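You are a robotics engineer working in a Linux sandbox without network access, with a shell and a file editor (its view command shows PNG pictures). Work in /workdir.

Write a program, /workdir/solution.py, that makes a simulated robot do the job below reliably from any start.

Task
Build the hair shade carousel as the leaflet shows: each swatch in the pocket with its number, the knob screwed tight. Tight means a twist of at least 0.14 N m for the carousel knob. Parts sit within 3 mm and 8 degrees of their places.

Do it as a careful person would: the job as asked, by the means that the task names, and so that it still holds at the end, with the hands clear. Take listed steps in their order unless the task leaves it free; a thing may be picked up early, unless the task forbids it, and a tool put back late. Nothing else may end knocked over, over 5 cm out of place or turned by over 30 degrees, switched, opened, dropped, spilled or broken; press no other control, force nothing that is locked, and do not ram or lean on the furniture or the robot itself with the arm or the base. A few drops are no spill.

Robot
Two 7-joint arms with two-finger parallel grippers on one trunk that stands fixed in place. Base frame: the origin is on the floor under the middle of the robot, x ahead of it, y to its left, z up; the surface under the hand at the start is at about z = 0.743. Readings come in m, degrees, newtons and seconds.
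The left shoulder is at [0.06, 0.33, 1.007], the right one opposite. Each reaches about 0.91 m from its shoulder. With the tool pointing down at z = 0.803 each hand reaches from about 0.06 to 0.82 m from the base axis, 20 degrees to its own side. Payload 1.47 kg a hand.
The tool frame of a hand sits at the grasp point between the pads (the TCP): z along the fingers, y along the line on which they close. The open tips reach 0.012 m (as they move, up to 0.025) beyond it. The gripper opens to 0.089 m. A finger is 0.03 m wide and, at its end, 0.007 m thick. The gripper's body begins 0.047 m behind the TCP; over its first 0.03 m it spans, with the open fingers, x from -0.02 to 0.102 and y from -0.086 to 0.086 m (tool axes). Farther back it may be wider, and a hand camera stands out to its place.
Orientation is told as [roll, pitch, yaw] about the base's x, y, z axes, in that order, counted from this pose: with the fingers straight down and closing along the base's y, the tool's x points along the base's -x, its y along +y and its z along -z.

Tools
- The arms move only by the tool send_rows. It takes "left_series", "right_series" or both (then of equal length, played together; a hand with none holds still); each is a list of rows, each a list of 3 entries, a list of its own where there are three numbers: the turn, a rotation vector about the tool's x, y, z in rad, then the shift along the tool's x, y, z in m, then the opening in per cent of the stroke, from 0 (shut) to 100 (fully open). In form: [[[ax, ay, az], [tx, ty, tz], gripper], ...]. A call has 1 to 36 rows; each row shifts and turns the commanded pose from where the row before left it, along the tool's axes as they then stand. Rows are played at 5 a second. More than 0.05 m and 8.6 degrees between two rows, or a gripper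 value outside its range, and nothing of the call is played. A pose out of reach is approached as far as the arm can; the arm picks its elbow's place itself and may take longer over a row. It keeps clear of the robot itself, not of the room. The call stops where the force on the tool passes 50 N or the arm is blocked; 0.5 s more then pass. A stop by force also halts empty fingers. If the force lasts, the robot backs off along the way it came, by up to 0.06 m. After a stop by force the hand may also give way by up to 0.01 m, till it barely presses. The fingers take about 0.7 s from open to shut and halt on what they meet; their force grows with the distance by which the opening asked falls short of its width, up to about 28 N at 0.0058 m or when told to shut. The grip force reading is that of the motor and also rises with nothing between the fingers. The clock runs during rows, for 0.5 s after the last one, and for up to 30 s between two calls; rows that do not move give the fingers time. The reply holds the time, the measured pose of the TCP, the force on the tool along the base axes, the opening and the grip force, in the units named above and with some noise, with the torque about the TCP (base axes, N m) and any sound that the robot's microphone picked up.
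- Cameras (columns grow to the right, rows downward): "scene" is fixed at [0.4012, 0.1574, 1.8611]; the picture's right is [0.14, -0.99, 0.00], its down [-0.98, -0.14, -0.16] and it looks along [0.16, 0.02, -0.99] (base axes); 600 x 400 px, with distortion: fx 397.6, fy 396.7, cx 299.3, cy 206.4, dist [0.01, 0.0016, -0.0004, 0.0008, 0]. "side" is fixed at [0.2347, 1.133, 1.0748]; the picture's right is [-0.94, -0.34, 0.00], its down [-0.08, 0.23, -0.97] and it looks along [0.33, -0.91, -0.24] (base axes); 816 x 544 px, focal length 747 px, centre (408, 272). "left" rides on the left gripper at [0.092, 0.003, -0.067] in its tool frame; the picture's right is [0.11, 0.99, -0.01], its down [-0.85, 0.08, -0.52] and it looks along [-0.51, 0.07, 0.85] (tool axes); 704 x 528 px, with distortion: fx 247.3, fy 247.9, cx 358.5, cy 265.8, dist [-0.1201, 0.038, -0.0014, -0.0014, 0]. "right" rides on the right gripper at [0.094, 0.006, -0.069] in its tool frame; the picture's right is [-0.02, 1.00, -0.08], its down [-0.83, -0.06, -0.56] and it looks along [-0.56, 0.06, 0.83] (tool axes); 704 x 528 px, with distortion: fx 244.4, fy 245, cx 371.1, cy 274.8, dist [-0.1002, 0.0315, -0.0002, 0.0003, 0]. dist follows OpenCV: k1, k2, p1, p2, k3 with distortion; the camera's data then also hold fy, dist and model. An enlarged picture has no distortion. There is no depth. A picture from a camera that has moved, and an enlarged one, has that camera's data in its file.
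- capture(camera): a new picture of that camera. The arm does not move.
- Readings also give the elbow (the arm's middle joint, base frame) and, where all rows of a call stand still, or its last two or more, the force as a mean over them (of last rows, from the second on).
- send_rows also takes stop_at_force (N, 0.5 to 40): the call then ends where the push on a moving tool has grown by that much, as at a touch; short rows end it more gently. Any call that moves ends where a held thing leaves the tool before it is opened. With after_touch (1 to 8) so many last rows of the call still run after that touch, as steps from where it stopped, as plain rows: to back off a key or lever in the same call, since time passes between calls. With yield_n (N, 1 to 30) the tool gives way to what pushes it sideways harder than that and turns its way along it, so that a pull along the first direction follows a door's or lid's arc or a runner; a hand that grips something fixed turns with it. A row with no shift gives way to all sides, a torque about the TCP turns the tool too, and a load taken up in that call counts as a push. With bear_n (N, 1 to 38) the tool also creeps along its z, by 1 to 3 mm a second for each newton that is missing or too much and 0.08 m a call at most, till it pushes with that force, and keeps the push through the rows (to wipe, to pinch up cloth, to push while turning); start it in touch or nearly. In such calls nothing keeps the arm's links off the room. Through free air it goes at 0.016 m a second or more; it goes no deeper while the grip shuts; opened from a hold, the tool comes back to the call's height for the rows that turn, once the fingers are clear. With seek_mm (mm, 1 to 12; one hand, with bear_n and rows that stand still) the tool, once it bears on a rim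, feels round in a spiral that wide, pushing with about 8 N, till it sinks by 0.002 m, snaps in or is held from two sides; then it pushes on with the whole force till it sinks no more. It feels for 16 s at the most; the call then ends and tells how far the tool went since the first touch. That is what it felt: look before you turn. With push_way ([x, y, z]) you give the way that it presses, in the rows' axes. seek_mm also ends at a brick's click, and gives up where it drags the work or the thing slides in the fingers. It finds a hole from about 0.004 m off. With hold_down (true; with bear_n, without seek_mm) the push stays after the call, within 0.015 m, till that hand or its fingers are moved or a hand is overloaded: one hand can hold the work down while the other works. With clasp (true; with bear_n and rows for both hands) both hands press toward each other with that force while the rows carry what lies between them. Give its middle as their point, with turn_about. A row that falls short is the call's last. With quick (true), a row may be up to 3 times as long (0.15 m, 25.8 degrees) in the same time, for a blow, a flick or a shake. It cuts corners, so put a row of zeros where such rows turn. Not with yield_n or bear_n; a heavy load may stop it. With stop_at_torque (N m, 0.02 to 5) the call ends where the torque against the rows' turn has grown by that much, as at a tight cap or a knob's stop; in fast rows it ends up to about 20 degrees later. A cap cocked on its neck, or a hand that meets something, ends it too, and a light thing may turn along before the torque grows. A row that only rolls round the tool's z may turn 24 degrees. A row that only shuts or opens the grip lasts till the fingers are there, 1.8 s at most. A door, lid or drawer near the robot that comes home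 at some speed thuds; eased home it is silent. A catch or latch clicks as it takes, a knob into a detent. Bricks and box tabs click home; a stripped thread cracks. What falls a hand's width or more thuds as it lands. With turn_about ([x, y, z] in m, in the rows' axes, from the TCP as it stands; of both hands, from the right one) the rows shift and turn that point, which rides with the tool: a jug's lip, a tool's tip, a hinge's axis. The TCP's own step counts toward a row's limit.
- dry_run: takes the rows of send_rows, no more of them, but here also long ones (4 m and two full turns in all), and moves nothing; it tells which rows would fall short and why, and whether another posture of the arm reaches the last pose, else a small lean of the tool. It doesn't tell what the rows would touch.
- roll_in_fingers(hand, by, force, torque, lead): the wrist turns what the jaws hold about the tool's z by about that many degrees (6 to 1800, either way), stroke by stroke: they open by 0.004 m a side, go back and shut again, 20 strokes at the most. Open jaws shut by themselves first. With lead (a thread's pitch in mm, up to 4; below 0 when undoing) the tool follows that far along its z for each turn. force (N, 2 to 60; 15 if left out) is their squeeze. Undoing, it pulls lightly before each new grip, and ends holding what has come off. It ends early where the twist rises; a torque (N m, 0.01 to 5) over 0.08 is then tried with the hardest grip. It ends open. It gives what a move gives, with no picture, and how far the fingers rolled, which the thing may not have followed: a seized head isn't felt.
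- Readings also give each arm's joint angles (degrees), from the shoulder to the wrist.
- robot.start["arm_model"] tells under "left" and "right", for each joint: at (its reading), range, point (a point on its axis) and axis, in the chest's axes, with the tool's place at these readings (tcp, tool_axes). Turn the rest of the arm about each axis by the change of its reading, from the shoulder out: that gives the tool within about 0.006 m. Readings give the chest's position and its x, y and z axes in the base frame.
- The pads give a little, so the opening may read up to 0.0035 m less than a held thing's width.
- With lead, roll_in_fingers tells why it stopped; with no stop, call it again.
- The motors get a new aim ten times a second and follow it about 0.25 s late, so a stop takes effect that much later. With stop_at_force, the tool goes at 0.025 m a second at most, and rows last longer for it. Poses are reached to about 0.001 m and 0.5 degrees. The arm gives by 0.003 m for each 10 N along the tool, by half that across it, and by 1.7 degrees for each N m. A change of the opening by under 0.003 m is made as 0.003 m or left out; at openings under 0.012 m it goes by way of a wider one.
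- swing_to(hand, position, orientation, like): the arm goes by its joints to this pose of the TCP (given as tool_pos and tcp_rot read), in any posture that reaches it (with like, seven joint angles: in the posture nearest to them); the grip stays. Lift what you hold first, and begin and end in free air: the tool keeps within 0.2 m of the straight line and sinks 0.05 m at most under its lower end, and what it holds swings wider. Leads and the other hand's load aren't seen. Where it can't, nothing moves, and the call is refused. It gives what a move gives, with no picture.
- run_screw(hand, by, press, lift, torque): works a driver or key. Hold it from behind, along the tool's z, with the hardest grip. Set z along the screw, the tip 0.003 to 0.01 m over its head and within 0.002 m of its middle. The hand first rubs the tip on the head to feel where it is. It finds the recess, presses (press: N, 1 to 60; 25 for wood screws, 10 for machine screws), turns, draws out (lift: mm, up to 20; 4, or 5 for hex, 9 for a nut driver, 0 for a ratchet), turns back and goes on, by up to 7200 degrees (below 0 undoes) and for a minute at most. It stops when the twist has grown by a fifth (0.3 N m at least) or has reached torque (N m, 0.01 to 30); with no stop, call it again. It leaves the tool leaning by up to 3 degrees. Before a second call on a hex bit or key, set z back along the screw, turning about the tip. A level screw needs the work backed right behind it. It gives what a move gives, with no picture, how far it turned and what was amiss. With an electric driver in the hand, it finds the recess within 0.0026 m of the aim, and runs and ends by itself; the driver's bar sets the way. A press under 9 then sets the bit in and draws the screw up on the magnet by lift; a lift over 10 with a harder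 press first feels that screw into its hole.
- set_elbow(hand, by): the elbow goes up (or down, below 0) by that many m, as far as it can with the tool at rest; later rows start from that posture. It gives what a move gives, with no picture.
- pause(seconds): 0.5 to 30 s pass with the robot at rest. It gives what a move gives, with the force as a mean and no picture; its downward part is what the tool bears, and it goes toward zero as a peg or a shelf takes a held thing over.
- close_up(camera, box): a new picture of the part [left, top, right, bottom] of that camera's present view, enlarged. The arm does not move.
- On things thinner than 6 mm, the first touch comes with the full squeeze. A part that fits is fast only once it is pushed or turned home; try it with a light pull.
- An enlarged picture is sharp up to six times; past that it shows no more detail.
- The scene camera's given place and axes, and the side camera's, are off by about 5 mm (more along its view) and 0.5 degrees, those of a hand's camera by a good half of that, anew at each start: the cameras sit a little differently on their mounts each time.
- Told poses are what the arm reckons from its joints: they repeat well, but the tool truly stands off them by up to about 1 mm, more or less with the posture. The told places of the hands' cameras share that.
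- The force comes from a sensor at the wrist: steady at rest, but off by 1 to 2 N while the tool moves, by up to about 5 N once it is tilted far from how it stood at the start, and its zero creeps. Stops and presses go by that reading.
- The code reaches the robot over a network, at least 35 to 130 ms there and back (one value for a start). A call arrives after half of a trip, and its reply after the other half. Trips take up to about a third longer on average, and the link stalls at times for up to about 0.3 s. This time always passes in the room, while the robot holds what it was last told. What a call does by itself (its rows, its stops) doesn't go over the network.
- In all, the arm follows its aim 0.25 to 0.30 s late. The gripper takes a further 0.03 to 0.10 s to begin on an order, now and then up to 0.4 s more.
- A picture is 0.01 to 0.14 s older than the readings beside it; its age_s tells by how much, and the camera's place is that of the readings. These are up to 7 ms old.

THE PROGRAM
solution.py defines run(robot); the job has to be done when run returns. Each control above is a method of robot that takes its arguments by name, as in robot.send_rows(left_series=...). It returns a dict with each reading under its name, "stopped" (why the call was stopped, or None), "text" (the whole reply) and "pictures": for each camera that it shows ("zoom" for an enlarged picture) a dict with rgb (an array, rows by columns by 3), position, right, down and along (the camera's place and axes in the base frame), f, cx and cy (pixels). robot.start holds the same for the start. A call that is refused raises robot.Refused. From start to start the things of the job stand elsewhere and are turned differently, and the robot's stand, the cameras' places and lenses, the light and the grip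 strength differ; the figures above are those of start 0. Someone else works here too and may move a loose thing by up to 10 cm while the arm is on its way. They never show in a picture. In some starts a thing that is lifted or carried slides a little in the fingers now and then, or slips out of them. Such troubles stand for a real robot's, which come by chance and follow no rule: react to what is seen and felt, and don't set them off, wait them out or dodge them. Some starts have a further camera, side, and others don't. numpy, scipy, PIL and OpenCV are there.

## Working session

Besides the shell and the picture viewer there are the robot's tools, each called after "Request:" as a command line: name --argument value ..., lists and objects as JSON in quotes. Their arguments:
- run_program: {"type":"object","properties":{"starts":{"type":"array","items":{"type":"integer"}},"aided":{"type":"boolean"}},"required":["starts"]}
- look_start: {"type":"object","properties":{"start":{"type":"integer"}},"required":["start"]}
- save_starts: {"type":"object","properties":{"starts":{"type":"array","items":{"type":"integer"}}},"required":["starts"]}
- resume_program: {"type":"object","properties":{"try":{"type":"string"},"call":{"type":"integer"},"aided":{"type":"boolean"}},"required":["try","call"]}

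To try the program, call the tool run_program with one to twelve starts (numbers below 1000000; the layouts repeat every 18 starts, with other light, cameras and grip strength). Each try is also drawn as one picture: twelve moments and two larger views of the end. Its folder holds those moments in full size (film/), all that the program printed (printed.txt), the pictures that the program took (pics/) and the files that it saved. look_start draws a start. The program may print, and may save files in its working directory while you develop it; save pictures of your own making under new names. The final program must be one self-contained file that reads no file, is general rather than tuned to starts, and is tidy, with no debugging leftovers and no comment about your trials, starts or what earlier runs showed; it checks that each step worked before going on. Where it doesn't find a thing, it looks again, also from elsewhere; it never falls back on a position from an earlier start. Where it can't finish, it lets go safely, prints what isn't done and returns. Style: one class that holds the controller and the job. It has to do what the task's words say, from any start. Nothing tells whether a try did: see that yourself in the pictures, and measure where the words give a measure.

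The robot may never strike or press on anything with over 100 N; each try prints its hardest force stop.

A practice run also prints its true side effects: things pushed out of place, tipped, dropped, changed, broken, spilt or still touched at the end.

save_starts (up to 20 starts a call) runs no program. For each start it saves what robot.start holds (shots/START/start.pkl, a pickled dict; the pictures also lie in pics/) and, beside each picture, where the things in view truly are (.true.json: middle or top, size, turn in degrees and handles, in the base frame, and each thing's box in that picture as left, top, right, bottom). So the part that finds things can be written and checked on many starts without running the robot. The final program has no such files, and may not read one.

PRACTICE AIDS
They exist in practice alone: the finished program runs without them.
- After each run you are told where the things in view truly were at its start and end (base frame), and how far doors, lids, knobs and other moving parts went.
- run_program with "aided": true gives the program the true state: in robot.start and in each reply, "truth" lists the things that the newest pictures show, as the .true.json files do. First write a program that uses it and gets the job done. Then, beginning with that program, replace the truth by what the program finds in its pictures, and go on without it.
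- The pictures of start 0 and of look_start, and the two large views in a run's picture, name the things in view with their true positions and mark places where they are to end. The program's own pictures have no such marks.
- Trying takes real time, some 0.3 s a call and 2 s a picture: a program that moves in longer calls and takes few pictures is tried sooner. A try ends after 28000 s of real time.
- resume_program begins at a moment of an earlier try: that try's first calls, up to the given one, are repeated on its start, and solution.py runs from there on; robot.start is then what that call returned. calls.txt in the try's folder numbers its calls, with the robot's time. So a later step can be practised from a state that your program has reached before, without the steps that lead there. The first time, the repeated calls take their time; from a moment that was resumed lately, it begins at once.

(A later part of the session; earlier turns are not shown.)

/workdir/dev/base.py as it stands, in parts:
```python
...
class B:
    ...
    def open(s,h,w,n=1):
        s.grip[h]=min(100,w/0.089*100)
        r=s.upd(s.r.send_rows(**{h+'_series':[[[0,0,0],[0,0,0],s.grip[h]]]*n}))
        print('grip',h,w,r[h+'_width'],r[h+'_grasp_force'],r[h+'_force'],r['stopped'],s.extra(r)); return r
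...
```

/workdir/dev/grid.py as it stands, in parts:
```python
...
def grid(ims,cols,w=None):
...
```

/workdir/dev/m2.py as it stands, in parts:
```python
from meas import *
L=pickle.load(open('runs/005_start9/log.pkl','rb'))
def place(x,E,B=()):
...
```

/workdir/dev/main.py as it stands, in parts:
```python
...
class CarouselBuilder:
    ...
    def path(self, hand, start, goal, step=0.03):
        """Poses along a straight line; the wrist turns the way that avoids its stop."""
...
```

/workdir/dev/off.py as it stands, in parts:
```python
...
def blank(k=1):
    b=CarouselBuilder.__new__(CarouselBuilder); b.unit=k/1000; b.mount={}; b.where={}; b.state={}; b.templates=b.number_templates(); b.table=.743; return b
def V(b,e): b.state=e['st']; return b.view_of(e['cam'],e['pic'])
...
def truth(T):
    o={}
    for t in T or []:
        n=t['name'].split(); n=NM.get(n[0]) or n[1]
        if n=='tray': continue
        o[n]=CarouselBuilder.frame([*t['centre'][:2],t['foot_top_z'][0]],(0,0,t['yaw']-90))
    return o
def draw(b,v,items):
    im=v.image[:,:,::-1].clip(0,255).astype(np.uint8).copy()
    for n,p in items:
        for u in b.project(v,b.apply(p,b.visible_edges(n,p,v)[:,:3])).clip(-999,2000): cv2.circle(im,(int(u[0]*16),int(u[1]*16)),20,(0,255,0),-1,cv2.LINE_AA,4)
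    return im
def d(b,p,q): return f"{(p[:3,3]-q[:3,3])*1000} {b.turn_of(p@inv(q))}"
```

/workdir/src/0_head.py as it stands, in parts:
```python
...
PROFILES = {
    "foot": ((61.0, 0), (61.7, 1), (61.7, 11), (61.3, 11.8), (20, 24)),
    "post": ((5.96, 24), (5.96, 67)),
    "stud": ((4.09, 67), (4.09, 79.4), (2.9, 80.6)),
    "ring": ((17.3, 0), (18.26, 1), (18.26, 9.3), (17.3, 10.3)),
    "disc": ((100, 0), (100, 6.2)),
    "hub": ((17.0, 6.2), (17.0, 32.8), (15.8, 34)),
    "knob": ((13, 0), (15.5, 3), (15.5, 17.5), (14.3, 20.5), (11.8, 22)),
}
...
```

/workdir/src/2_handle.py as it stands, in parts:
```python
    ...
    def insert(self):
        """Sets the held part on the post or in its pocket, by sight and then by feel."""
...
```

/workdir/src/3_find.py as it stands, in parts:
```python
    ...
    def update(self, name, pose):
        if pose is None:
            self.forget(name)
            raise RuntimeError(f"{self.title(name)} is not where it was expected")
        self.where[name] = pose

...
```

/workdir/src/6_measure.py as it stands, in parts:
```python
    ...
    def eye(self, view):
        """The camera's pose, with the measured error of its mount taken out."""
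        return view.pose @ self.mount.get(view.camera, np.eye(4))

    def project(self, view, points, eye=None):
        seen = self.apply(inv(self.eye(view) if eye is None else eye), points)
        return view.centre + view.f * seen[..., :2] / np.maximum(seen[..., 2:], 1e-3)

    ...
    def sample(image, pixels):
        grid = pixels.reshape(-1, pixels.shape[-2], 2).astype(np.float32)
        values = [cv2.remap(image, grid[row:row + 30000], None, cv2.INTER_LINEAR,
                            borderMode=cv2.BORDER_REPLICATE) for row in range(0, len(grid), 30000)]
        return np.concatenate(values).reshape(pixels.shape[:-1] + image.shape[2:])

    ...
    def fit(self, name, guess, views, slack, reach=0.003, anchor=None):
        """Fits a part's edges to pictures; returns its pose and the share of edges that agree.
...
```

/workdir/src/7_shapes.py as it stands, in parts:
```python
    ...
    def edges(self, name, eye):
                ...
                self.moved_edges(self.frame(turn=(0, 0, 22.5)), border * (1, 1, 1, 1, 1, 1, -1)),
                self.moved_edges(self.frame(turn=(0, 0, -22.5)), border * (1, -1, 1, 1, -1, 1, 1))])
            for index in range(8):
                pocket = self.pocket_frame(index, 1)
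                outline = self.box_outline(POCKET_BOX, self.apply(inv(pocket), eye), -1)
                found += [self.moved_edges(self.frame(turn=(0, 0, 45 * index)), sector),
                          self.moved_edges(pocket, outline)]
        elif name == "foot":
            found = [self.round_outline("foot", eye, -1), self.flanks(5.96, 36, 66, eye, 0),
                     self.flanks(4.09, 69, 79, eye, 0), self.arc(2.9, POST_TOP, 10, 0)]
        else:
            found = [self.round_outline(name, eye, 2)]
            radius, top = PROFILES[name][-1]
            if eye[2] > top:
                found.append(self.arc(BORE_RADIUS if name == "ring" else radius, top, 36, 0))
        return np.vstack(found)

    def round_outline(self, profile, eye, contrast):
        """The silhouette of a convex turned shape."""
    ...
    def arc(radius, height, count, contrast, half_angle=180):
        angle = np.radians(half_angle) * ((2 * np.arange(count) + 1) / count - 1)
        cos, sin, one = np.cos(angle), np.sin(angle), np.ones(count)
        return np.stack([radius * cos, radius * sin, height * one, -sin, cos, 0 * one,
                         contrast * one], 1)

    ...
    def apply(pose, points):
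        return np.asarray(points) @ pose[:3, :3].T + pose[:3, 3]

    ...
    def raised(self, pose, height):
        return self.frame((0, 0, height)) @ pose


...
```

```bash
            scores = cv2.GaussianBlur(self.clutter(grid, unknown_only=True), (0, 0), 25)
        else:
            centre = grid.mean((0, 1)) * (1, 1, 0)
            slopes = self.gradients(name, self.scene, 0.8)
            scores = np.max([self.match_outline(name, self.frame(centre, (0, 0, turn)) @ rest,
                                                self.scene, slopes, grid * (1, 1, 0) - centre, True)
                             for turn in range(0, 45 if name == "wheel" else 1, 9)], 0)
            scores[self.footprints(grid, -0.003)] = 0
        for index in self.peaks(scores, 15, 4):
            yield grid[index]
        for x, y in product((0.62, 0.4, 0.78), np.arange(-0.4, 0.75, 0.22)):
            yield np.array([x, y, height])

    def overview(self):
        """Takes the scene camera's picture of the whole table."""
        self.scene = self.picture("scene", (0.58, 0.18, self.table), 0.46)

    def clutter(self, grid, unknown_only=False):
        """1 where the scene camera's last picture shows an edge on the table, else 0."""
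        pixels = self.project(self.scene, grid)
        shown = np.log(self.sample(self.scene.image, pixels) + 12)
        slope = norm(np.gradient(shown, axis=(0, 1)), axis=0).max(2)
        busy = (slope > 0.05) & self.in_picture(self.scene, pixels)
        if unknown_only:
            busy &= ~self.footprints(grid, 0.03) & (abs(grid[..., 0] - 0.55) < 0.25)
        return busy.astype(np.float32)

    def footprints(self, grid, margin, names=None):
        """Which points of a grid lie under the known parts."""
        covered = np.zeros(grid.shape[:2], bool)
        for name in self.where.keys() & (names or self.where.keys()):
            reach = {"foot": 62, "wheel": 100}.get(name, 18) * self.unit + margin
            covered |= norm(grid[..., :2] - self.where[name][:2, 3], axis=2) < reach
        return covered

    def bare_spot(self, wish, room):
        """A place near the wished one with that much bare table round it, or the next best."""
        grid = self.level_grid((0.15, 0.75), (-0.45, 0.55), self.table, 0.0025)
        taken = (self.clutter(grid) > 0) | self.footprints(grid, 0)
        if not self.is_seated("ring"):
            taken &= ~self.footprints(grid, 0.03, {"foot"})
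        free = ndimage.distance_transform_edt(~taken) * 0.0025
        merit = 3 * np.minimum(free, room) - norm(grid[..., :2] - wish, axis=2)
        merit[(grid[..., 0] < 0.33) | (norm(grid[..., :2] - wish, axis=2) > 0.1)] = -np.inf
        return grid[np.unravel_index(merit.argmax(), merit.shape)]

    def views(self, hand, point, radius, stands):
        """Pictures of a point from those stands (distance, spin, lean) that the hand can take."""
        lens = self.lens[hand].pose
        ray = lens[:3, :3] @ (0, -0.33, 0.944)
        for distance, spin, lean in stands:
            tool = (self.tool_pose(point, self.outward(hand, point) + spin, lean)
                    @ self.frame(-lens[:3, 3] - distance * ray))
            tool = self.raised(tool, max(0, self.free_height() - self.lowest_point(hand, tool)))
            if self.in_reach(hand, tool):
                self.travel(hand, tool)
                self.set_opening(hand, STROKE)
                yield self.picture(hand, point, radius)

    def survey_round_part(self, name, hand, point):
        stands = [(0.3, 0, 10), (0.25, 0, 30), (0.3, 0, 45), (0.3, 0, -10)]
        radius = 0.17 if name == "wheel" else 0.13
        for view in self.views(hand, point, radius, stands):
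            guess = self.frame(point - self.middle(name, np.eye(4)))
            pose, likeness = self.scan(name, guess, view, 0.12)
            if likeness > 0.4:
                self.where[name] = pose
                try:
                    if name == "wheel" and hand not in self.mount:
                        self.calibrate(hand)
                    else:
                        self.measure(name, hand)
                except RuntimeError:
                    self.last_seen.pop(name, None)
            return

    def survey_swatches(self, hand, point):
        """Reads the labels round a point from several sides until all swatches are known."""
        stands = [(0.3, 135, -22), (0.28, 100, -22), (0.3, 0, 50), (0.3, -135, -22),
                  (0.22, 0, -15), (0.25, 0, 15)]
        for view in self.views(hand, point, 0.13, stands):
            self.spot_swatches(view, point, 0.22)
            if self.where.keys() >= set(SHADES):
                return

    def spot_swatches(self, view, point, radius):
        """Notes the poses of the missing swatches whose labels the picture shows."""
        floor = self.table + TRAY_FLOOR
        standing = self.turned_every_way(np.eye(4), 12)
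        lying = [pose @ self.frame(turn=(0, -90, 0)) for pose in standing]
        for height, attitudes, slack in ((25, standing, STANDING), (10, lying, LOOSE)):
            centre = np.r_[point[:2], floor + height * self.unit]
            for shade, guess in self.spot_labels(view, centre, radius, attitudes).items():
                if shade not in self.where:
                    self.confirm(shade, view, guess, slack)

    def scan(self, name, guess, view, span):
        """The place within a span of the guess where a round part's outline suits best."""
        spacing = 0.001 if name in BRASS else 0.002
        shifts = self.level_grid((-span, span), (-span, span), 0, spacing)
        slopes = self.gradients(name, view, 0.7 * spacing / self.pixel_size(view, guess[:3, 3]))
        poses = [guess @ self.frame(turn=(0, 0, turn))
                 for turn in (range(-21, 22, 3) if name == "wheel" else [0])]
        scores = np.array([self.match_outline(name, pose, view, slopes, shifts) for pose in poses])
        best = np.unravel_index(scores.argmax(), scores.shape)
        return self.frame(shifts[best[1:]]) @ poses[best[0]], scores[best]

    def confirm(self, name, view, guess=None, slack=LOOSE):
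        """Measures a part close to where it is expected; tells whether it is there."""
        guess = self.where[name] if guess is None else guess
        pose, agreement = self.fit(name, guess, [view], slack, 0.0015)
        found = agreement > 0.5 and (name not in SHADES or self.reads_as(name, pose, view))
        if found:
            self.where[name] = pose
        return found

    def track(self, name, guess, view, slack, span=0.012):
        """The pose of a part that lies within a span of the guess, or None."""
        if name in SHADES:
            guess = self.centre_label(name, guess, view, span)
        else:
            guess = self.scan(name, guess, view, span)[0]
        pose, agreement = self.fit(name, guess, [view], slack, 0.0015 if name in SHADES else 0.003)
        found = agreement > 0.5 and (name not in SHADES or self.reads_as(name, pose, view))
        return pose if found else None

    def centre_label(self, shade, guess, view, span):
        """Shifts a swatch's guessed pose across the line of sight to where its number shows."""
        eye = self.eye(view)
        side = self.frame(turn=(0, 0, 0 if self.apply(inv(guess), eye[:3, 3])[0] > 0 else 180))
        label = guess @ side @ self.print_frame(np.array(LABEL_CENTRE) * self.unit)
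        play = int(2 * span / (0.7 * self.unit))
        shifts = self.read_print(view, view.image.min(2), [label], 1, play)[1]
        expected, seen = (self.apply(label, shift) - eye[:3, 3]
                          for shift in ((0, 0, 0), shifts[0, SHADES.index(shade)]))
        return self.frame(seen * norm(expected) / norm(seen) - expected) @ guess

    def view_radius(self, name):
        return {"foot": 0.09, "wheel": 0.125, "ring": 0.06, "knob": 0.07}.get(name, 0.035)

    def look_again(self, name, hand):
        """Measures a part anew from where the hand is."""
        guess = self.where[name]
        if name in ROUND_PARTS:
            self.set_opening(hand, 0.07)
        view = self.picture(hand, self.middle(name, guess), self.view_radius(name))
        slack = LOOSE if name in SHADES else (0.004, 0.004, 0.0005, 0.1, 0.1, 8)
        self.update(name, self.track(name, guess, view, slack))

    def measure(self, name, hand):
        """Measures a round part from two sides."""
        point = self.middle(name, self.where[name])
        stands = [(0.22, 0, 10), (0.22, 0, -20), (0.22, 0, 40), (0.22, 0, 25), (0.22, 0, 55)]
        views = [view for _, view in zip(range(2), self.views(hand, point, self.view_radius(name),
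                                                              stands))]
        pose, agreement = self.where[name], 0
        if views:
            pose = self.scan(name, pose, views[0], 0.012)[0]
            pose, agreement = self.fit(name, pose, views, (0.004, 0.004, 0.006, 0.05, 0.05, 8),
                                       0.005)
        self.update(name, pose if agreement > 0.55 else None)

    def update(self, name, pose):
        if pose is None:
            self.forget(name)
            raise RuntimeError(f"{self.title(name)} is not where it was expected")
        self.where[name] = pose

    def forget(self, name):
        self.last_seen[name] = self.middle(name, self.where.pop(name))

    def calibrate(self, hand):
        """Measures how a hand's camera sits on its mount, from pictures all round the wheel."""
        first = not self.pocket_of
        stands = [(0.3, -70, 15), (0.19, -30, 25), (0.24, 0, -12), (0.34, 0, 40), (0.19, 35, 20),
                  (0.24, 75, 5), (0.24, 125, -15)]
        views = list(self.views(hand, self.middle("wheel", self.where["wheel"]), 0.13, stands))
        pose, agreement = self.where["wheel"], 0
        if len(views) >= 3:
            pose = self.scan("wheel", pose, views[0], 0.016)[0]
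            slack = (0.01, 0.01, 0.01, 0.5, 0.5, 5, 0.04 if first else 0.003,
                     0.003, 0.003, 0.004, 0.4, 0.4, 0.4)
            for reach in (0.012, 0.004):
                pose, agreement = self.fit("wheel", pose, views, slack, reach)
        if agreement < 0.55:
            self.mount.pop(hand, None)
            self.unit = 0.001 if first else self.unit
            self.update("wheel", None)
        if first:
            likeness = np.max([self.read_wheel(pose, view) for view in views], 0)
            self.pocket_of = {SHADES[shade]: pocket for pocket, shade
                              in zip(*linear_sum_assignment(likeness, maximize=True))}
        self.note_wheel(pose, views)

    def note_wheel(self, pose, views):
        """Notes the wheel's pose, turned as its numbers show, and that of all that it carries."""
        likeness = sum(self.read_wheel(pose, view) for view in views)
        turn = max(range(8), key=lambda turn: sum(
            likeness[(self.pocket_of[shade] + turn) % 8, index] ** 3
            for index, shade in enumerate(SHADES)))
        pose = pose @ self.frame(turn=(0, 0, 45 * turn))
        motion = pose @ inv(self.where["wheel"])
        for shade in filter(self.is_seated, SHADES):
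            self.where[shade] = motion @ self.where[shade]
        if self.is_seated("wheel"):
            for name in ("foot", *filter(self.is_seated, BRASS)):
                self.where[name][:2, 3] = pose[:2, 3]
        self.where["wheel"] = pose

    def measure_carousel(self, hand):
        """Measures the mounted wheel from above."""
        centre = self.middle("wheel", self.where["wheel"])
        for view in self.views(hand, centre, 0.17, [(0.27, 0, 5), (0.27, 60, 5), (0.3, 0, 30)]):
            pose = self.track("wheel", self.where["wheel"], view, LOOSE, 0.11)
            if pose is not None:
                return self.note_wheel(pose, [view])
        raise RuntimeError("the carousel is not where it was")

    def sight_carousel(self, hand):
        """Measures what the held part is to go on, with the hand where it is."""
        name = "wheel" if self.is_seated("wheel") else "foot"
        if self.load.name == "wheel":
            return
        view = self.picture(hand, self.middle(name, self.where[name]), self.view_radius(name))
        pose = self.track(name, self.where[name], view, LOOSE if name == "wheel" else STANDING)
        if pose is None:
            raise RuntimeError("the carousel is not where it was")
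        if name == "wheel":
            self.note_wheel(pose, [view])
        else:
            self.where[name] = self.frame(pose[:3, 3])

    def sight_load(self):
        """Measures how the held part sits in the fingers."""
        load = self.load
        tool = self.tool(load.hand)
        guess = tool @ load.grip
        view = self.picture(load.hand, self.middle(load.name, guess), self.view_radius(load.name))
        pose = self.track(load.name, guess, view, LOOSE, 0.008)
        if pose is None:
            raise RuntimeError(f"{self.title(load.name)} has shifted in the fingers")
        load.grip = inv(tool) @ pose
E
cat > ../dev/dbg.py <<'E'


# ---- development harness (not part of the program)
import pickle as _pk, traceback as _tb, time as _tm
np.set_printoptions(precision=1,suppress=True,linewidth=200)
_NM=dict(zip('black brown purple red orange gold beige cream'.split(),SHADES))
class Dbg(CarouselBuilder):
    def __init__(s,robot):
        s.log=[]; s.T={}; s.n=0; s.fits=[]; s.take(robot.start); super().__init__(robot)
    def take(s,r):
        for t in r.get('truth') or []:
            n=t['name'].split(); s.T[_NM.get(n[0]) or n[1]]=t
    def call(s,control,**a):
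        s.n+=1; r=super().call(control,**a); s.take(r); s.last=r
        for k in r:
            if 'out of reach' in k or 'sound' in k or 'hear' in k: print('  !!',s.n,k,r[k])
        if r['stopped']: print('  stop',s.n,r['stopped'][:90])
        return r
    def picture(s,camera,point,radius):
        v=super().picture(camera,point,radius); v.id=len(s.log); p=dict(s.last['pictures']['zoom']); p['rgb']=cv2.imencode('.jpg',p['rgb'],[1,97,cv2.IMWRITE_JPEG_SAMPLING_FACTOR,cv2.IMWRITE_JPEG_SAMPLING_FACTOR_444])[1]
        s.log.append(dict(cam=camera,pic=p,n=s.n,truth=s.last.get('truth'),st={k:x for k,x in s.state.items() if k not in('pictures','truth','text','arm_model')},
            me=_pk.dumps(dict(where=s.where,unit=s.unit,mount=s.mount,table=s.table,load=s.load,pocket_of=s.pocket_of,bumps=s.bumps)),by=_tb.extract_stack()[-2].name))
        return v
    def vs(s,name,pose):
        t=s.T.get(name); o=f"{pose[:3,3]*1000} tilt {np.degrees(np.arccos(np.clip(pose[2,2],-1,1))):.1f}"
        if t:
            h={'foot':40.3,'ring':5.15,'wheel':17,'knob':11}.get(name,41); o+=f" ERR {(s.apply(pose,(0,0,h*s.unit))-t['centre'])*1000} ttilt {t['tilt']}"
        return o
    def fit(s,name,guess,views,*a,**k):
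        p,q=super().fit(name,guess,views,*a,**k); s.fits.append((name,[v.id for v in views],guess,p,q))
        print(f"  fit {name} v{[v.id for v in views]} {s.log[views[0].id]['by']} q{q:.2f}",s.vs(name,p)); return p,q
    def calibrate(s,hand):
        super().calibrate(hand); print('  cal',hand,round(s.unit*1000,4),s.T.get('wheel',{}).get('size'),s.mount[hand][:3,3]*1000,s.turn_of(s.mount[hand]).round(2).tolist(),[int(s.pocket_of[k]) for k in SHADES])
    def persist(s,step,*a):
        if not(a and s.is_seated(a[0])): print('STEP',step.__name__,*a,'call',s.n,'t',s.state['time'],'cpu',round(_tm.process_time()))
        return super().persist(step,*a)
    def lower(s,hand,*a):
        r=super().lower(hand,*a); print(f"  lower {s.n} left {r*1000:.1f} F",s.state[hand+'_force'],'w',s.state[hand+'_width']); return r
    def plan_grip(s,name,*a):
        r=super().plan_grip(name,*a)
        if r: sp,t=s.attitude(r[0],r[1]); print('  plan',name,r[0],'spin',round(sp),'lean',round(norm(t)),(inv(s.where[name])@r[1])[:3,3]*1000)
        return r
    def twist_home(s,hand,*a):
        n=s.n; r=super().twist_home(hand,*a); print('  twist',r,'steps',s.n-n,s.state[hand+'_grasp_force']); return r
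    def scan(s,name,guess,view,span,*a):
        r=super().scan(name,guess,view,span,*a)
        if span>.05: print(f'  scan {name} v{view.id} {r[1]:.2f}',s.vs(name,r[0]))
        return r
def run(robot):
    b=Dbg(robot)
    try: b.build()
    except Exception: print(_tb.format_exc())
    _pk.dump((b.log,b.fits),open('log.pkl','wb'))
    print('\n'*3000)
E
cat > ../dev/mk.sh <<'E'
cd /workdir; cat src/*.py > dev/main.py; if [ "$1" = final ]; then cp dev/main.py solution.py; else cat dev/main.py dev/dbg.py $1 > solution.py; fi; python3 -c "import ast;ast.parse(open('solution.py').read())"; awk 'length>100{print FILENAME": "FNR" too long"}' src/*.py; wc -l dev/main.py
E
cd /workdir && python3 - <<'E'
import sys; sys.path.insert(0,'dev'); from rep import *
rep('''    def match_outline(self, name, pose, view, slopes, shifts):''','''    def match_outline(self, name, pose, view, slopes, shifts, anywhere=False):''')
rep('''self.moved_edges(pose, self.visible_edges(name, pose, view))
        edges = edges[::''','''self.moved_edges(pose, self.visible_edges(name, pose, view, anywhere))
        edges = edges[::''')
rep('def visible_edges(self, name, pose, view):','def visible_edges(self, name, pose, view, alone=False):')
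rep('if other != name and norm(place','if other != name and not alone and norm(place')
rep('''        scores = np.array([self.match_outline(name, pose, view, slopes, shifts) for pose in poses])''','''        scores = np.array([self.match_outline(name, pose, view, slopes, shifts, span > 0.05)
                           for pose in poses])''')
E
sh dev/mk.sh && python3 dev/t1.py | grep -E "ring|knob"
```

```text
1394 dev/main.py
16 ring [-0.78 -1.04  1.65] [ 0.01 -0.    0.  ] 0.36
17 knob [-2.08 -2.15  4.4 ] [ 0.02 -0.01 -0.  ] 0.27
18 ring [ 0.13 -0.38  1.98] [ 0. -0.  0.] 0.37
19 knob [ 0.92 -1.37  6.8 ] [0.   0.01 0.  ] 0.27
20 ring [-0.45 -0.48  1.5 ] [ 0. -0.  0.] 0.39
21 knob [ 0.41 -0.07  6.91] [-0. -0. -0.] 0.26
```

Request:
run_program --starts '[0]' --aided true

```text
start 0: the program ran to its end; ended at 166 s after 87 calls; force stops 0; side effects: none; picture: runs/009_start0/film.png
truly, at the start (base frame, m): carousel foot middle [0.56, 0.232, 0.781], turned 13.0 degrees; bearing ring middle [0.532, 0.614, 0.753], turned -144.0 degrees; shade wheel middle [0.672, 0.587, 0.764], turned -171.0 degrees; black hair swatch middle [0.599, -0.182, 0.786], turned 102.0 degrees; brown hair swatch middle [0.523, -0.051, 0.786], turned -75.0 degrees; purple hair swatch middle [0.61, -0.017, 0.786], turned 84.0 degrees; red hair swatch middle [0.564, -0.092, 0.786], turned 99.0 degrees; orange hair swatch middle [0.62, -0.114, 0.786], turned 122.0 degrees; gold hair swatch middle [0.681, -0.048, 0.786], turned 99.0 degrees; beige hair swatch middle [0.52, -0.144, 0.786], turned 95.0 degrees; cream hair swatch middle [0.727, -0.128, 0.786], turned 104.0 degrees; carousel knob middle [0.595, 0.495, 0.758], turned 15.0 degrees; swatch tray middle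 [0.615, -0.087, 0.752], turned -78.0 degrees
truly, at the end (base frame, m): carousel foot middle [0.56, 0.232, 0.781], turned 13.0 degrees; bearing ring middle [0.532, 0.614, 0.753], turned -144.0 degrees; shade wheel middle [0.672, 0.587, 0.764], turned -171.0 degrees; black hair swatch middle [0.599, -0.182, 0.786], turned 102.0 degrees; brown hair swatch middle [0.523, -0.051, 0.786], turned -75.0 degrees; purple hair swatch middle [0.61, -0.017, 0.786], turned 84.0 degrees; red hair swatch middle [0.564, -0.092, 0.786], turned 99.0 degrees; orange hair swatch middle [0.62, -0.114, 0.786], turned 122.0 degrees; gold hair swatch middle [0.681, -0.048, 0.786], turned 99.0 degrees; beige hair swatch middle [0.52, -0.144, 0.786], turned 95.0 degrees; cream hair swatch middle [0.727, -0.128, 0.786], turned 104.0 degrees; carousel knob middle [0.595, 0.495, 0.758], turned 15.0 degrees
```

```bash
cd /workdir && grep -v '^$' runs/009_start0/printed.txt | cut -c1-200 | head -60; wc -l src/*.py
```

```text
STEP size_up_parts call 0 t 0.0 cpu 1
  scan wheel v1 0.48 [671.5 589.  745.2] tilt 0.0 ERR [-0.5  2.  -1.8] ttilt 0
  fit wheel v[2, 3, 4, 5, 6] views q0.87 [671.8 587.  747.8] tilt 0.1 ERR [-0.2  0.  -0.3] ttilt 0
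  fit wheel v[2, 3, 4, 5, 6] views q0.87 [671.8 587.  747.8] tilt 0.1 ERR [-0.2  0.  -0.3] ttilt 0
  cal left 0.9386 [0.187, 0.187, 0.032] [ 2.  -1.5  0.6] [-0.24, -0.25, 0.7] [2, 3, 4, 5, 6, 7, 0, 1]
STEP set_out_foot call 17 t 62.2 cpu 26
  scan foot v8 0.64 [557.  232.5 745.5] tilt 0.0 ERR [-3.   0.5  2.3] ttilt 0
  fit foot v[9, 10] views q0.77 [559.1 232.1 743.1] tilt 0.0 ERR [-0.8  0.1 -0. ] ttilt 0
  plan foot left spin 0 lean 0 [-0.   0.  55.9]
  fit foot v[11] look_again q0.39 [568.7 230.7 743.3] tilt 0.1 ERR [ 8.7 -1.3  0.1] ttilt 0
Setback: the foot is not where it was expected
  scan foot v12 0.60 [557.1 232.1 745.5] tilt 0.0 ERR [-2.9  0.1  2.3] ttilt 0
  fit foot v[13, 14] views q0.78 [559.2 231.8 742.8] tilt 0.1 ERR [-0.7 -0.1 -0.4] ttilt 0
  plan foot left spin 0 lean 0 [-0.  -0.  55.9]
  fit foot v[15] look_again q0.36 [569.3 229.2 742.8] tilt 0.1 ERR [ 9.4 -2.7 -0.4] ttilt 0
Setback: the foot is not where it was expected
  scan foot v16 0.59 [557.2 233.8 745.5] tilt 0.0 ERR [-2.8  1.8  2.3] ttilt 0
  fit foot v[17, 18] views q0.78 [559.2 232.1 743. ] tilt 0.0 ERR [-0.8  0.1 -0.2] ttilt 0
  plan foot left spin 0 lean 0 [-0.  -0.  55.9]
  fit foot v[19] look_again q0.33 [569.6 229.3 742.4] tilt 0.1 ERR [ 9.7 -2.7 -0.7] ttilt 0
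Setback: the foot is not where it was expected
  scan foot v20 0.59 [557.2 232.1 745.5] tilt 0.0 ERR [-2.8  0.1  2.3] ttilt 0
  fit foot v[21, 22] views q0.77 [559.3 231.9 743. ] tilt 0.1 ERR [-0.7 -0.  -0.2] ttilt 0
  plan foot left spin 0 lean 0 [-0.  -0.  55.9]
  fit foot v[23] look_again q0.34 [567.9 229.7 741.3] tilt 0.1 ERR [ 8.  -2.3 -1.9] ttilt 0
Setback: the foot is not where it was expected
  scan foot v24 0.61 [557.3 233.9 745.5] tilt 0.0 ERR [-2.7  1.9  2.3] ttilt 0
  fit foot v[25, 26] views q0.75 [559.1 232.  742.9] tilt 0.0 ERR [-0.9 -0.  -0.2] ttilt 0
  plan foot left spin 0 lean 0 [-0.  -0.  55.9]
  fit foot v[27] look_again q0.38 [569.7 229.1 743.2] tilt 0.1 ERR [ 9.7 -2.8  0. ] ttilt 0
Setback: the foot is not where it was expected
  scan foot v28 0.64 [557.1 234.  745.5] tilt 0.0 ERR [-2.9  2.   2.3] ttilt 0
  fit foot v[29, 30] views q0.75 [559.1 232.1 742.9] tilt 0.0 ERR [-0.9  0.1 -0.3] ttilt 0
  plan foot left spin 0 lean 0 [-0.   0.  55.9]
  fit foot v[31] look_again q0.39 [568.9 230.8 742.8] tilt 0.1 ERR [ 9.  -1.2 -0.4] ttilt 0
Setback: the foot is not where it was expected
STEP clear_hands call 86 t 160.2 cpu 37
Not done: the ring is not in its place; the wheel is not in its place; the knob is not in its place; swatch 1.0 is not in its place; swatch 3.0 is not in its place; swatch 4.5 is not in its place; swa
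  109 src/0_head.py
  180 src/1_job.py
  215 src/2_handle.py
  272 src/3_find.py
  142 src/5_motion.py
  255 src/6_measure.py
  221 src/7_shapes.py
 1394 total
```

```bash
cd /workdir && cat >> dev/off.py <<'E'
def load(run):
    r=glob.glob(f'/workdir/runs/{int(run):03d}_*')[0]; return pickle.load(open(r+'/log.pkl','rb'))
def at(L,i):
    e=dict(L[i]); b=blank(); b.__dict__.update(pickle.loads(e['me'])); e['pic']=dict(e['pic'],rgb=cv2.imdecode(e['pic']['rgb'],1)); v=V(b,e); v.id=i; return b,v
E
cat > dev/sv.py <<'E'
from off import *
# sv.py cols width run:ids ...
ims=[]
for a in sys.argv[3:]:
    run,ids=a.split(':'); L,F=load(run)
    for i in map(int,ids.split(',')):
        b,v=at(L,i); im=draw(b,v,[(n,p) for n,vs,g,p,q in F if i in vs]); w=int(sys.argv[2]); im=cv2.resize(im,(w,w*im.shape[0]//im.shape[1]),interpolation=cv2.INTER_AREA)
        cv2.putText(im,f"{run}:{i} {L[i]['by']} c{L[i]['n']}",(3,12),0,.45,(0,255,255),1); ims.append(im)
cv2.imwrite('/workdir/v/a.png',grid(ims,int(sys.argv[1])))
E
python3 dev/sv.py 2 600 9:0,1,10,11
```

```text
(no output)
```

View /workdir/v/a.png

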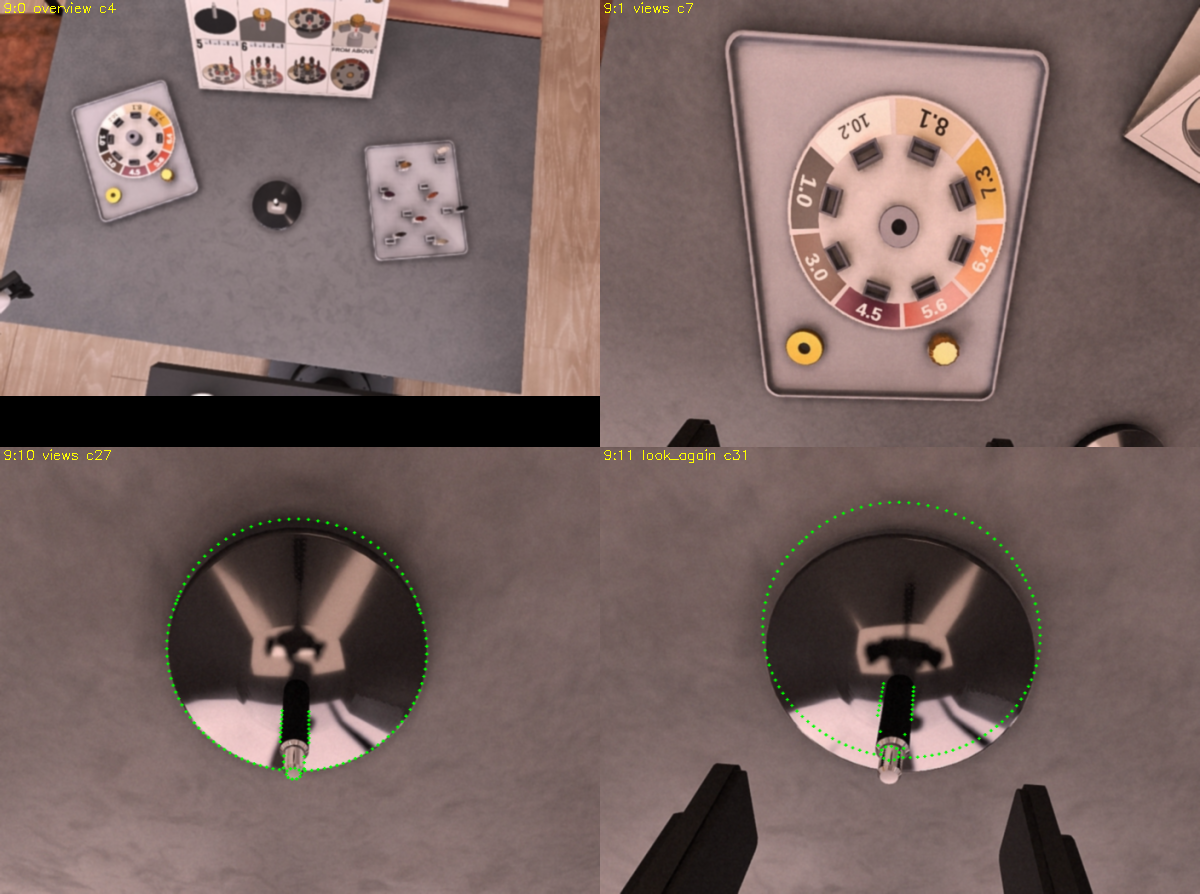

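```bash
cd /workdir && cat > dev/t2.py <<'E'
from off import *
# space carving picture: for each (r,z), mean edge strength of that circle over the views
def chart(b,pose,views,rs,zs,name):
    acc=np.zeros((len(zs),len(rs),3))
    for j,v in enumerate(views):
        img=v.image
        gy,gx=np.gradient(img,axis=(0,1)); e=b.apply(inv(pose),b.eye(v)[:3,3]); a0=np.arctan2(e[1],e[0])
        for c,off in enumerate((0,np.pi/2,np.pi)):
          for sg in(1,-1):
            a=a0+sg*off+np.linspace(-.3,.3,15)
            R,Z,A=np.meshgrid(rs,zs,a); P=np.stack([R*np.cos(A),R*np.sin(A),Z],-1)*b.unit
            g=b.sample(np.sqrt((gx**2+gy**2).sum(2))/(img.mean(2)+10),b.project(v,b.apply(pose,P))).mean(2); acc[...,c]+=(g/g.max())**1.5
    im=(acc/acc.max((0,1))*255).astype(np.uint8)[::-1].copy()
    for r in range(int(rs[0])+1,int(rs[-1])):
        for z in range(int(zs[0])+1,int(zs[-1])):
            p=(int((r-rs[0])*20),len(zs)-1-int((z-zs[0])*20)); cv2.circle(im,p,2 if r%5==0 and z%5==0 else 0,(255,255,255),-1)
            if r%5==0 and z%5==0: cv2.putText(im,f'{r},{z}',p,0,.35,(255,255,255))
    return im
L=pickle.load(open('runs/005_start9/log.pkl','rb')); b=blank(1.063); vs=[V(b,L[i]) for i in(0,2,4,6,8,10,12,14)]; T=truth(L[0]['truth'])
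p,q=b.fit('wheel',T['wheel'],vs,[.005]*3+[.3,.3,3,.003]+[.003]*3+[.4]*3,.008); print(b.unit,d(b,p,T['wheel']))
T={**truth(L[16]['truth']),**truth(L[17]['truth']),**truth(L[22]['truth'])}; print({k:v[2,3] for k,v in T.items()})
ims=[]
for n,ids,r0,r1,z1 in(('foot',(22,24,26,28),45,70,26),('ring',(16,18,20),3,24,26),('knob',(17,19,21),3,24,26)):
    vs=[V(b,L[i]) for i in ids]; P,q=b.fit(n,T[n],vs,[.002,.002,1e-6,.01,.01,0]); P=b.raised(P,p[2,3]-.739 if 0 else 0)
    ims.append(chart(b,P,vs,np.arange(r0,r1,.05),np.arange(-3,z1,.05),n))
cv2.imwrite('v/a.png',np.hstack(ims))
E
python3 dev/t2.py
```

```text
0.0010649891559588584 [0.23 0.46 0.08] [-0.04  0.06  0.41]
{'foot': np.float64(0.735), 'ring': np.float64(0.739), 'wheel': np.float64(0.74), '1.0': np.float64(0.739), '3.0': np.float64(0.739), '4.5': np.float64(0.739), '5.6': np.float64(0.739), '6.4': np.float64(0.739), '7.3': np.float64(0.739), '8.1': np.float64(0.739), '10.2': np.float64(0.739), 'knob': np.float64(0.739), 'carousel': np.float64(0.735)}
```

View /workdir/v/a.png

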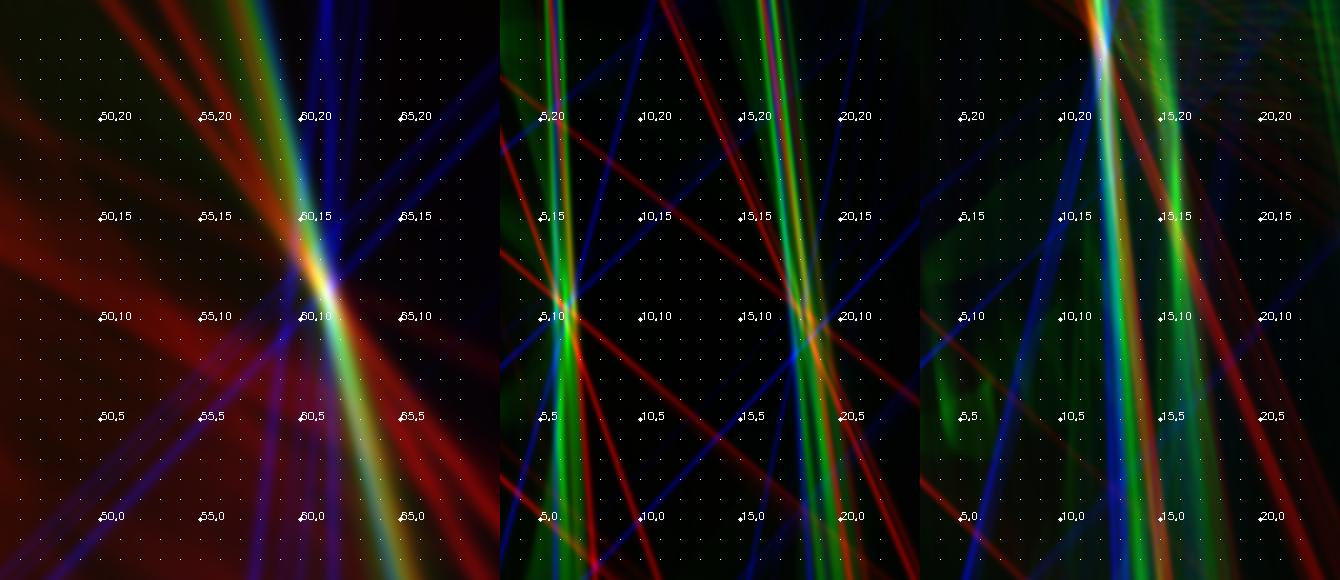

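```bash
cd /workdir && python3 - <<'E'
import sys; sys.path.insert(0,'dev'); from rep import *
rep('"foot": ((61.0, 0), (61.7, 1), (61.7, 11), (61.3, 11.8), (20, 24)),','"foot": ((61.3, 0), (61.3, 11.6), (20, 24)),')
rep('((13, 0), (15.5, 3), (15.5, 17.5), (14.3, 20.5), (11.8, 22))','((9, 0), (15.6, 4), (15.6, 16.5), (14.2, 20), (12, 22.6))')
rep('self.round_outline("foot", eye, -1)','self.arc(*PROFILES["foot"][1], 90, 0)')
E
sh dev/mk.sh; cat > dev/p.sh <<'E'
grep -v '^$' /workdir/runs/$(printf %03d $1)_*/printed.txt | cut -c1-${2:-170}
E
```

```text
1394 dev/main.py
```

Request:
run_program --starts '[0]' --aided true

```text
start 0: the program ran to its end; ended at 196 s after 94 calls; force stops 0; side effects: none; picture: runs/010_start0/film.png
truly, at the start (base frame, m): carousel foot middle [0.56, 0.232, 0.781], turned 13.0 degrees; bearing ring middle [0.532, 0.614, 0.753], turned -144.0 degrees; shade wheel middle [0.672, 0.587, 0.764], turned -171.0 degrees; black hair swatch middle [0.599, -0.182, 0.786], turned 102.0 degrees; brown hair swatch middle [0.523, -0.051, 0.786], turned -75.0 degrees; purple hair swatch middle [0.61, -0.017, 0.786], turned 84.0 degrees; red hair swatch middle [0.564, -0.092, 0.786], turned 99.0 degrees; orange hair swatch middle [0.62, -0.114, 0.786], turned 122.0 degrees; gold hair swatch middle [0.681, -0.048, 0.786], turned 99.0 degrees; beige hair swatch middle [0.52, -0.144, 0.786], turned 95.0 degrees; cream hair swatch middle [0.727, -0.128, 0.786], turned 104.0 degrees; carousel knob middle [0.595, 0.495, 0.758], turned 15.0 degrees; swatch tray middle [0.615, -0.087, 0.752], turned -78.0 degrees
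truly, at the end (base frame, m): carousel foot middle [0.403, 0.127, 0.781], turned -15.0 degrees; bearing ring middle [0.532, 0.614, 0.753], turned -144.0 degrees; shade wheel middle [0.672, 0.587, 0.764], turned -171.0 degrees; black hair swatch middle [0.599, -0.182, 0.786], turned 102.0 degrees; brown hair swatch middle [0.523, -0.051, 0.786], turned -75.0 degrees; purple hair swatch middle [0.61, -0.017, 0.786], turned 84.0 degrees; red hair swatch middle [0.564, -0.092, 0.786], turned 99.0 degrees; orange hair swatch middle [0.62, -0.114, 0.786], turned 122.0 degrees; gold hair swatch middle [0.681, -0.048, 0.786], turned 99.0 degrees; beige hair swatch middle [0.52, -0.144, 0.786], turned 95.0 degrees; cream hair swatch middle [0.727, -0.128, 0.786], turned 104.0 degrees; carousel knob middle [0.595, 0.495, 0.758], turned 15.0 degrees; carousel tray middle [0.647, 0.587, 0.75], turned -64.0 degrees; shade carousel leaflet middle [0.931, 0.257, 0.876], turned -86.0 degrees
```

```bash
cd /workdir; sh dev/p.sh 10 | head -90
```

```text
STEP size_up_parts call 0 t 0.0 cpu 1
  scan wheel v1 0.49 [671.5 589.  745.2] tilt 0.0 ERR [-0.5  2.  -1.8] ttilt 0
  fit wheel v[2, 3, 4, 5, 6] views q0.86 [671.8 587.  747.9] tilt 0.1 ERR [-0.2 -0.  -0.2] ttilt 0
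  fit wheel v[2, 3, 4, 5, 6] views q0.86 [671.8 587.  747.9] tilt 0.1 ERR [-0.2 -0.  -0.2] ttilt 0
  cal left 0.9388 [0.187, 0.187, 0.032] [ 1.4 -1.3  0.4] [-0.21, 0.03, 0.26] [2, 3, 4, 5, 6, 7, 0, 1]
STEP set_out_foot call 16 t 64.9 cpu 30
  scan foot v8 0.81 [559.  232.5 745.6] tilt 0.0 ERR [-1.   0.5  2.5] ttilt 0
  fit foot v[9, 10] views q0.95 [559.6 231.9 743.4] tilt 0.1 ERR [-0.4 -0.1  0.2] ttilt 0
  plan foot left spin 0 lean 0 [-0.  -0.  55.9]
  fit foot v[11] look_again q0.96 [559.6 232.1 743.4] tilt 0.3 ERR [-0.3  0.1  0.2] ttilt 0
  lower 31 left 0.0 F [-0.7, -0.5, -0.1] w 0.0231
  fit foot v[12] sight_load q0.84 [402.2 128.9 764.8] tilt 0.3 ERR [-0.8  1.1 -0.4] ttilt 0
  stop 38 stopped in row 15 (left hand): the force on the tool changed by as much as was asked; the 
  lower 38 left 8.2 F [-0.1, -0.3, -8.7] w 0.0112
  fit foot v[13] views q0.99 [403.3 126.5 743.7] tilt 0.2 ERR [ 0.3 -0.6  0.6] ttilt 0
STEP install ring call 43 t 114.8 cpu 34
  scan ring v15 0.77 [595.5 492.  746. ] tilt 0.0 ERR [  63.5 -122.    -2.2] ttilt 0
  fit ring v[16, 17] views q0.20 [594.8 492.4 753. ] tilt 0.0 ERR [  62.8 -121.6    4.9] ttilt 0
  scan ring v18 0.75 [533.5 612.  746. ] tilt 0.0 ERR [ 1.5 -2.  -2.2] ttilt 0
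  fit ring v[19, 20] views q0.46 [532.5 614.  748.8] tilt 0.0 ERR [ 0.5 -0.   0.6] ttilt 0
  scan ring v21 0.46 [615.  899.5 746. ] tilt 0.0 ERR [ 83.  285.5  -2.2] ttilt 0
  fit ring v[22, 23] views q0.17 [625.  909.2 751.4] tilt 0.0 ERR [ 93.  295.2   3.3] ttilt 0
  scan ring v24 0.45 [899.  901.5 746. ] tilt 0.0 ERR [367.  287.5  -2.2] ttilt 0
  fit ring v[25] views q0.32 [896.8 890.2 743.3] tilt 0.0 ERR [364.8 276.2  -4.9] ttilt 0
Setback: the wheel is not where it was expected
  scan ring v27 0.76 [595.5 492.  746. ] tilt 0.0 ERR [  63.5 -122.    -2.2] ttilt 0
  fit ring v[28, 29] views q0.15 [597.5 495.4 755.1] tilt 0.0 ERR [  65.5 -118.6    7. ] ttilt 0
  scan ring v30 0.79 [531.5 614.  746. ] tilt 0.0 ERR [-0.5 -0.  -2.2] ttilt 0
  fit ring v[31, 32] views q0.46 [532.4 614.1 749.4] tilt 0.0 ERR [0.4 0.1 1.3] ttilt 0
  scan ring v33 0.59 [697.5 507.5 746. ] tilt 0.0 ERR [ 165.5 -106.5   -2.2] ttilt 0
  fit ring v[34, 35] views q0.24 [698.3 506.9 750.2] tilt 0.0 ERR [ 166.3 -107.1    2. ] ttilt 0
  scan ring v36 0.64 [593.5 494.  746. ] tilt 0.0 ERR [  61.5 -120.    -2.2] ttilt 0
  fit ring v[37, 38] views q0.16 [596.1 492.7 754.9] tilt 0.0 ERR [  64.1 -121.3    6.7] ttilt 0
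Traceback (most recent call last):
  File "solution.py", line 1445, in run
    try: b.build()
         ~~~~~~~^^
  File "solution.py", line 151, in build
    if all(self.persist(*step) for step in steps):
       ~~~^^^^^^^^^^^^^^^^^^^^^^^^^^^^^^^^^^^^^^^
  File "solution.py", line 151, in <genexpr>
    if all(self.persist(*step) for step in steps):
           ~~~~~~~~~~~~^^^^^^^
  File "solution.py", line 1430, in persist
    return super().persist(step,*a)
           ~~~~~~~~~~~~~~~^^^^^^^^^
  File "solution.py", line 171, in persist
    step(*arguments)
    ~~~~^^^^^^^^^^^^
  File "solution.py", line 194, in install
    self.locate(name)
    ~~~~~~~~~~~^^^^^^
  File "solution.py", line 515, in locate
    self.calibrate(hand)
    ~~~~~~~~~~~~~~^^^^^^
  File "solution.py", line 1427, in calibrate
    super().calibrate(hand); print('  cal',hand,round(s.unit*1000,4),s.T.get('wheel',{}).get('size'),s.mount[hand][:3,3]*1000,s.turn_of(s.mount[hand]).round(2).tolist(),[
    ~~~~~~~~~~~~~~~~~^^^^^^
  File "solution.py", line 711, in calibrate
    views = list(self.views(hand, self.middle("wheel", self.where["wheel"]), 0.13, stands))
                                                       ~~~~~~~~~~^^^^^^^^^
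KeyError: 'wheel'
```

```bash
cd /workdir && cat > dev/t3.py <<'E'
from off import *
L,F=load(10); ims=[]
for i in(19,20,16,17):
    b,v=at(L,i); im=draw(b,v,[(n,p) for n,vs,g,p,q in F if i in vs and i>18]); s=np.s_[164:364,252:452]
    ims+=[im[s],(v.brass[s]*3).astype(np.uint8)]
b,v=at(L,14); 
cv2.imwrite('v/a.png',grid([cv2.resize(i,(400,400)) for i in ims]+[cv2.resize((v.brass*3).astype(np.uint8),(400,266))],4))
E
python3 dev/t3.py
```

```text
(no output)
```

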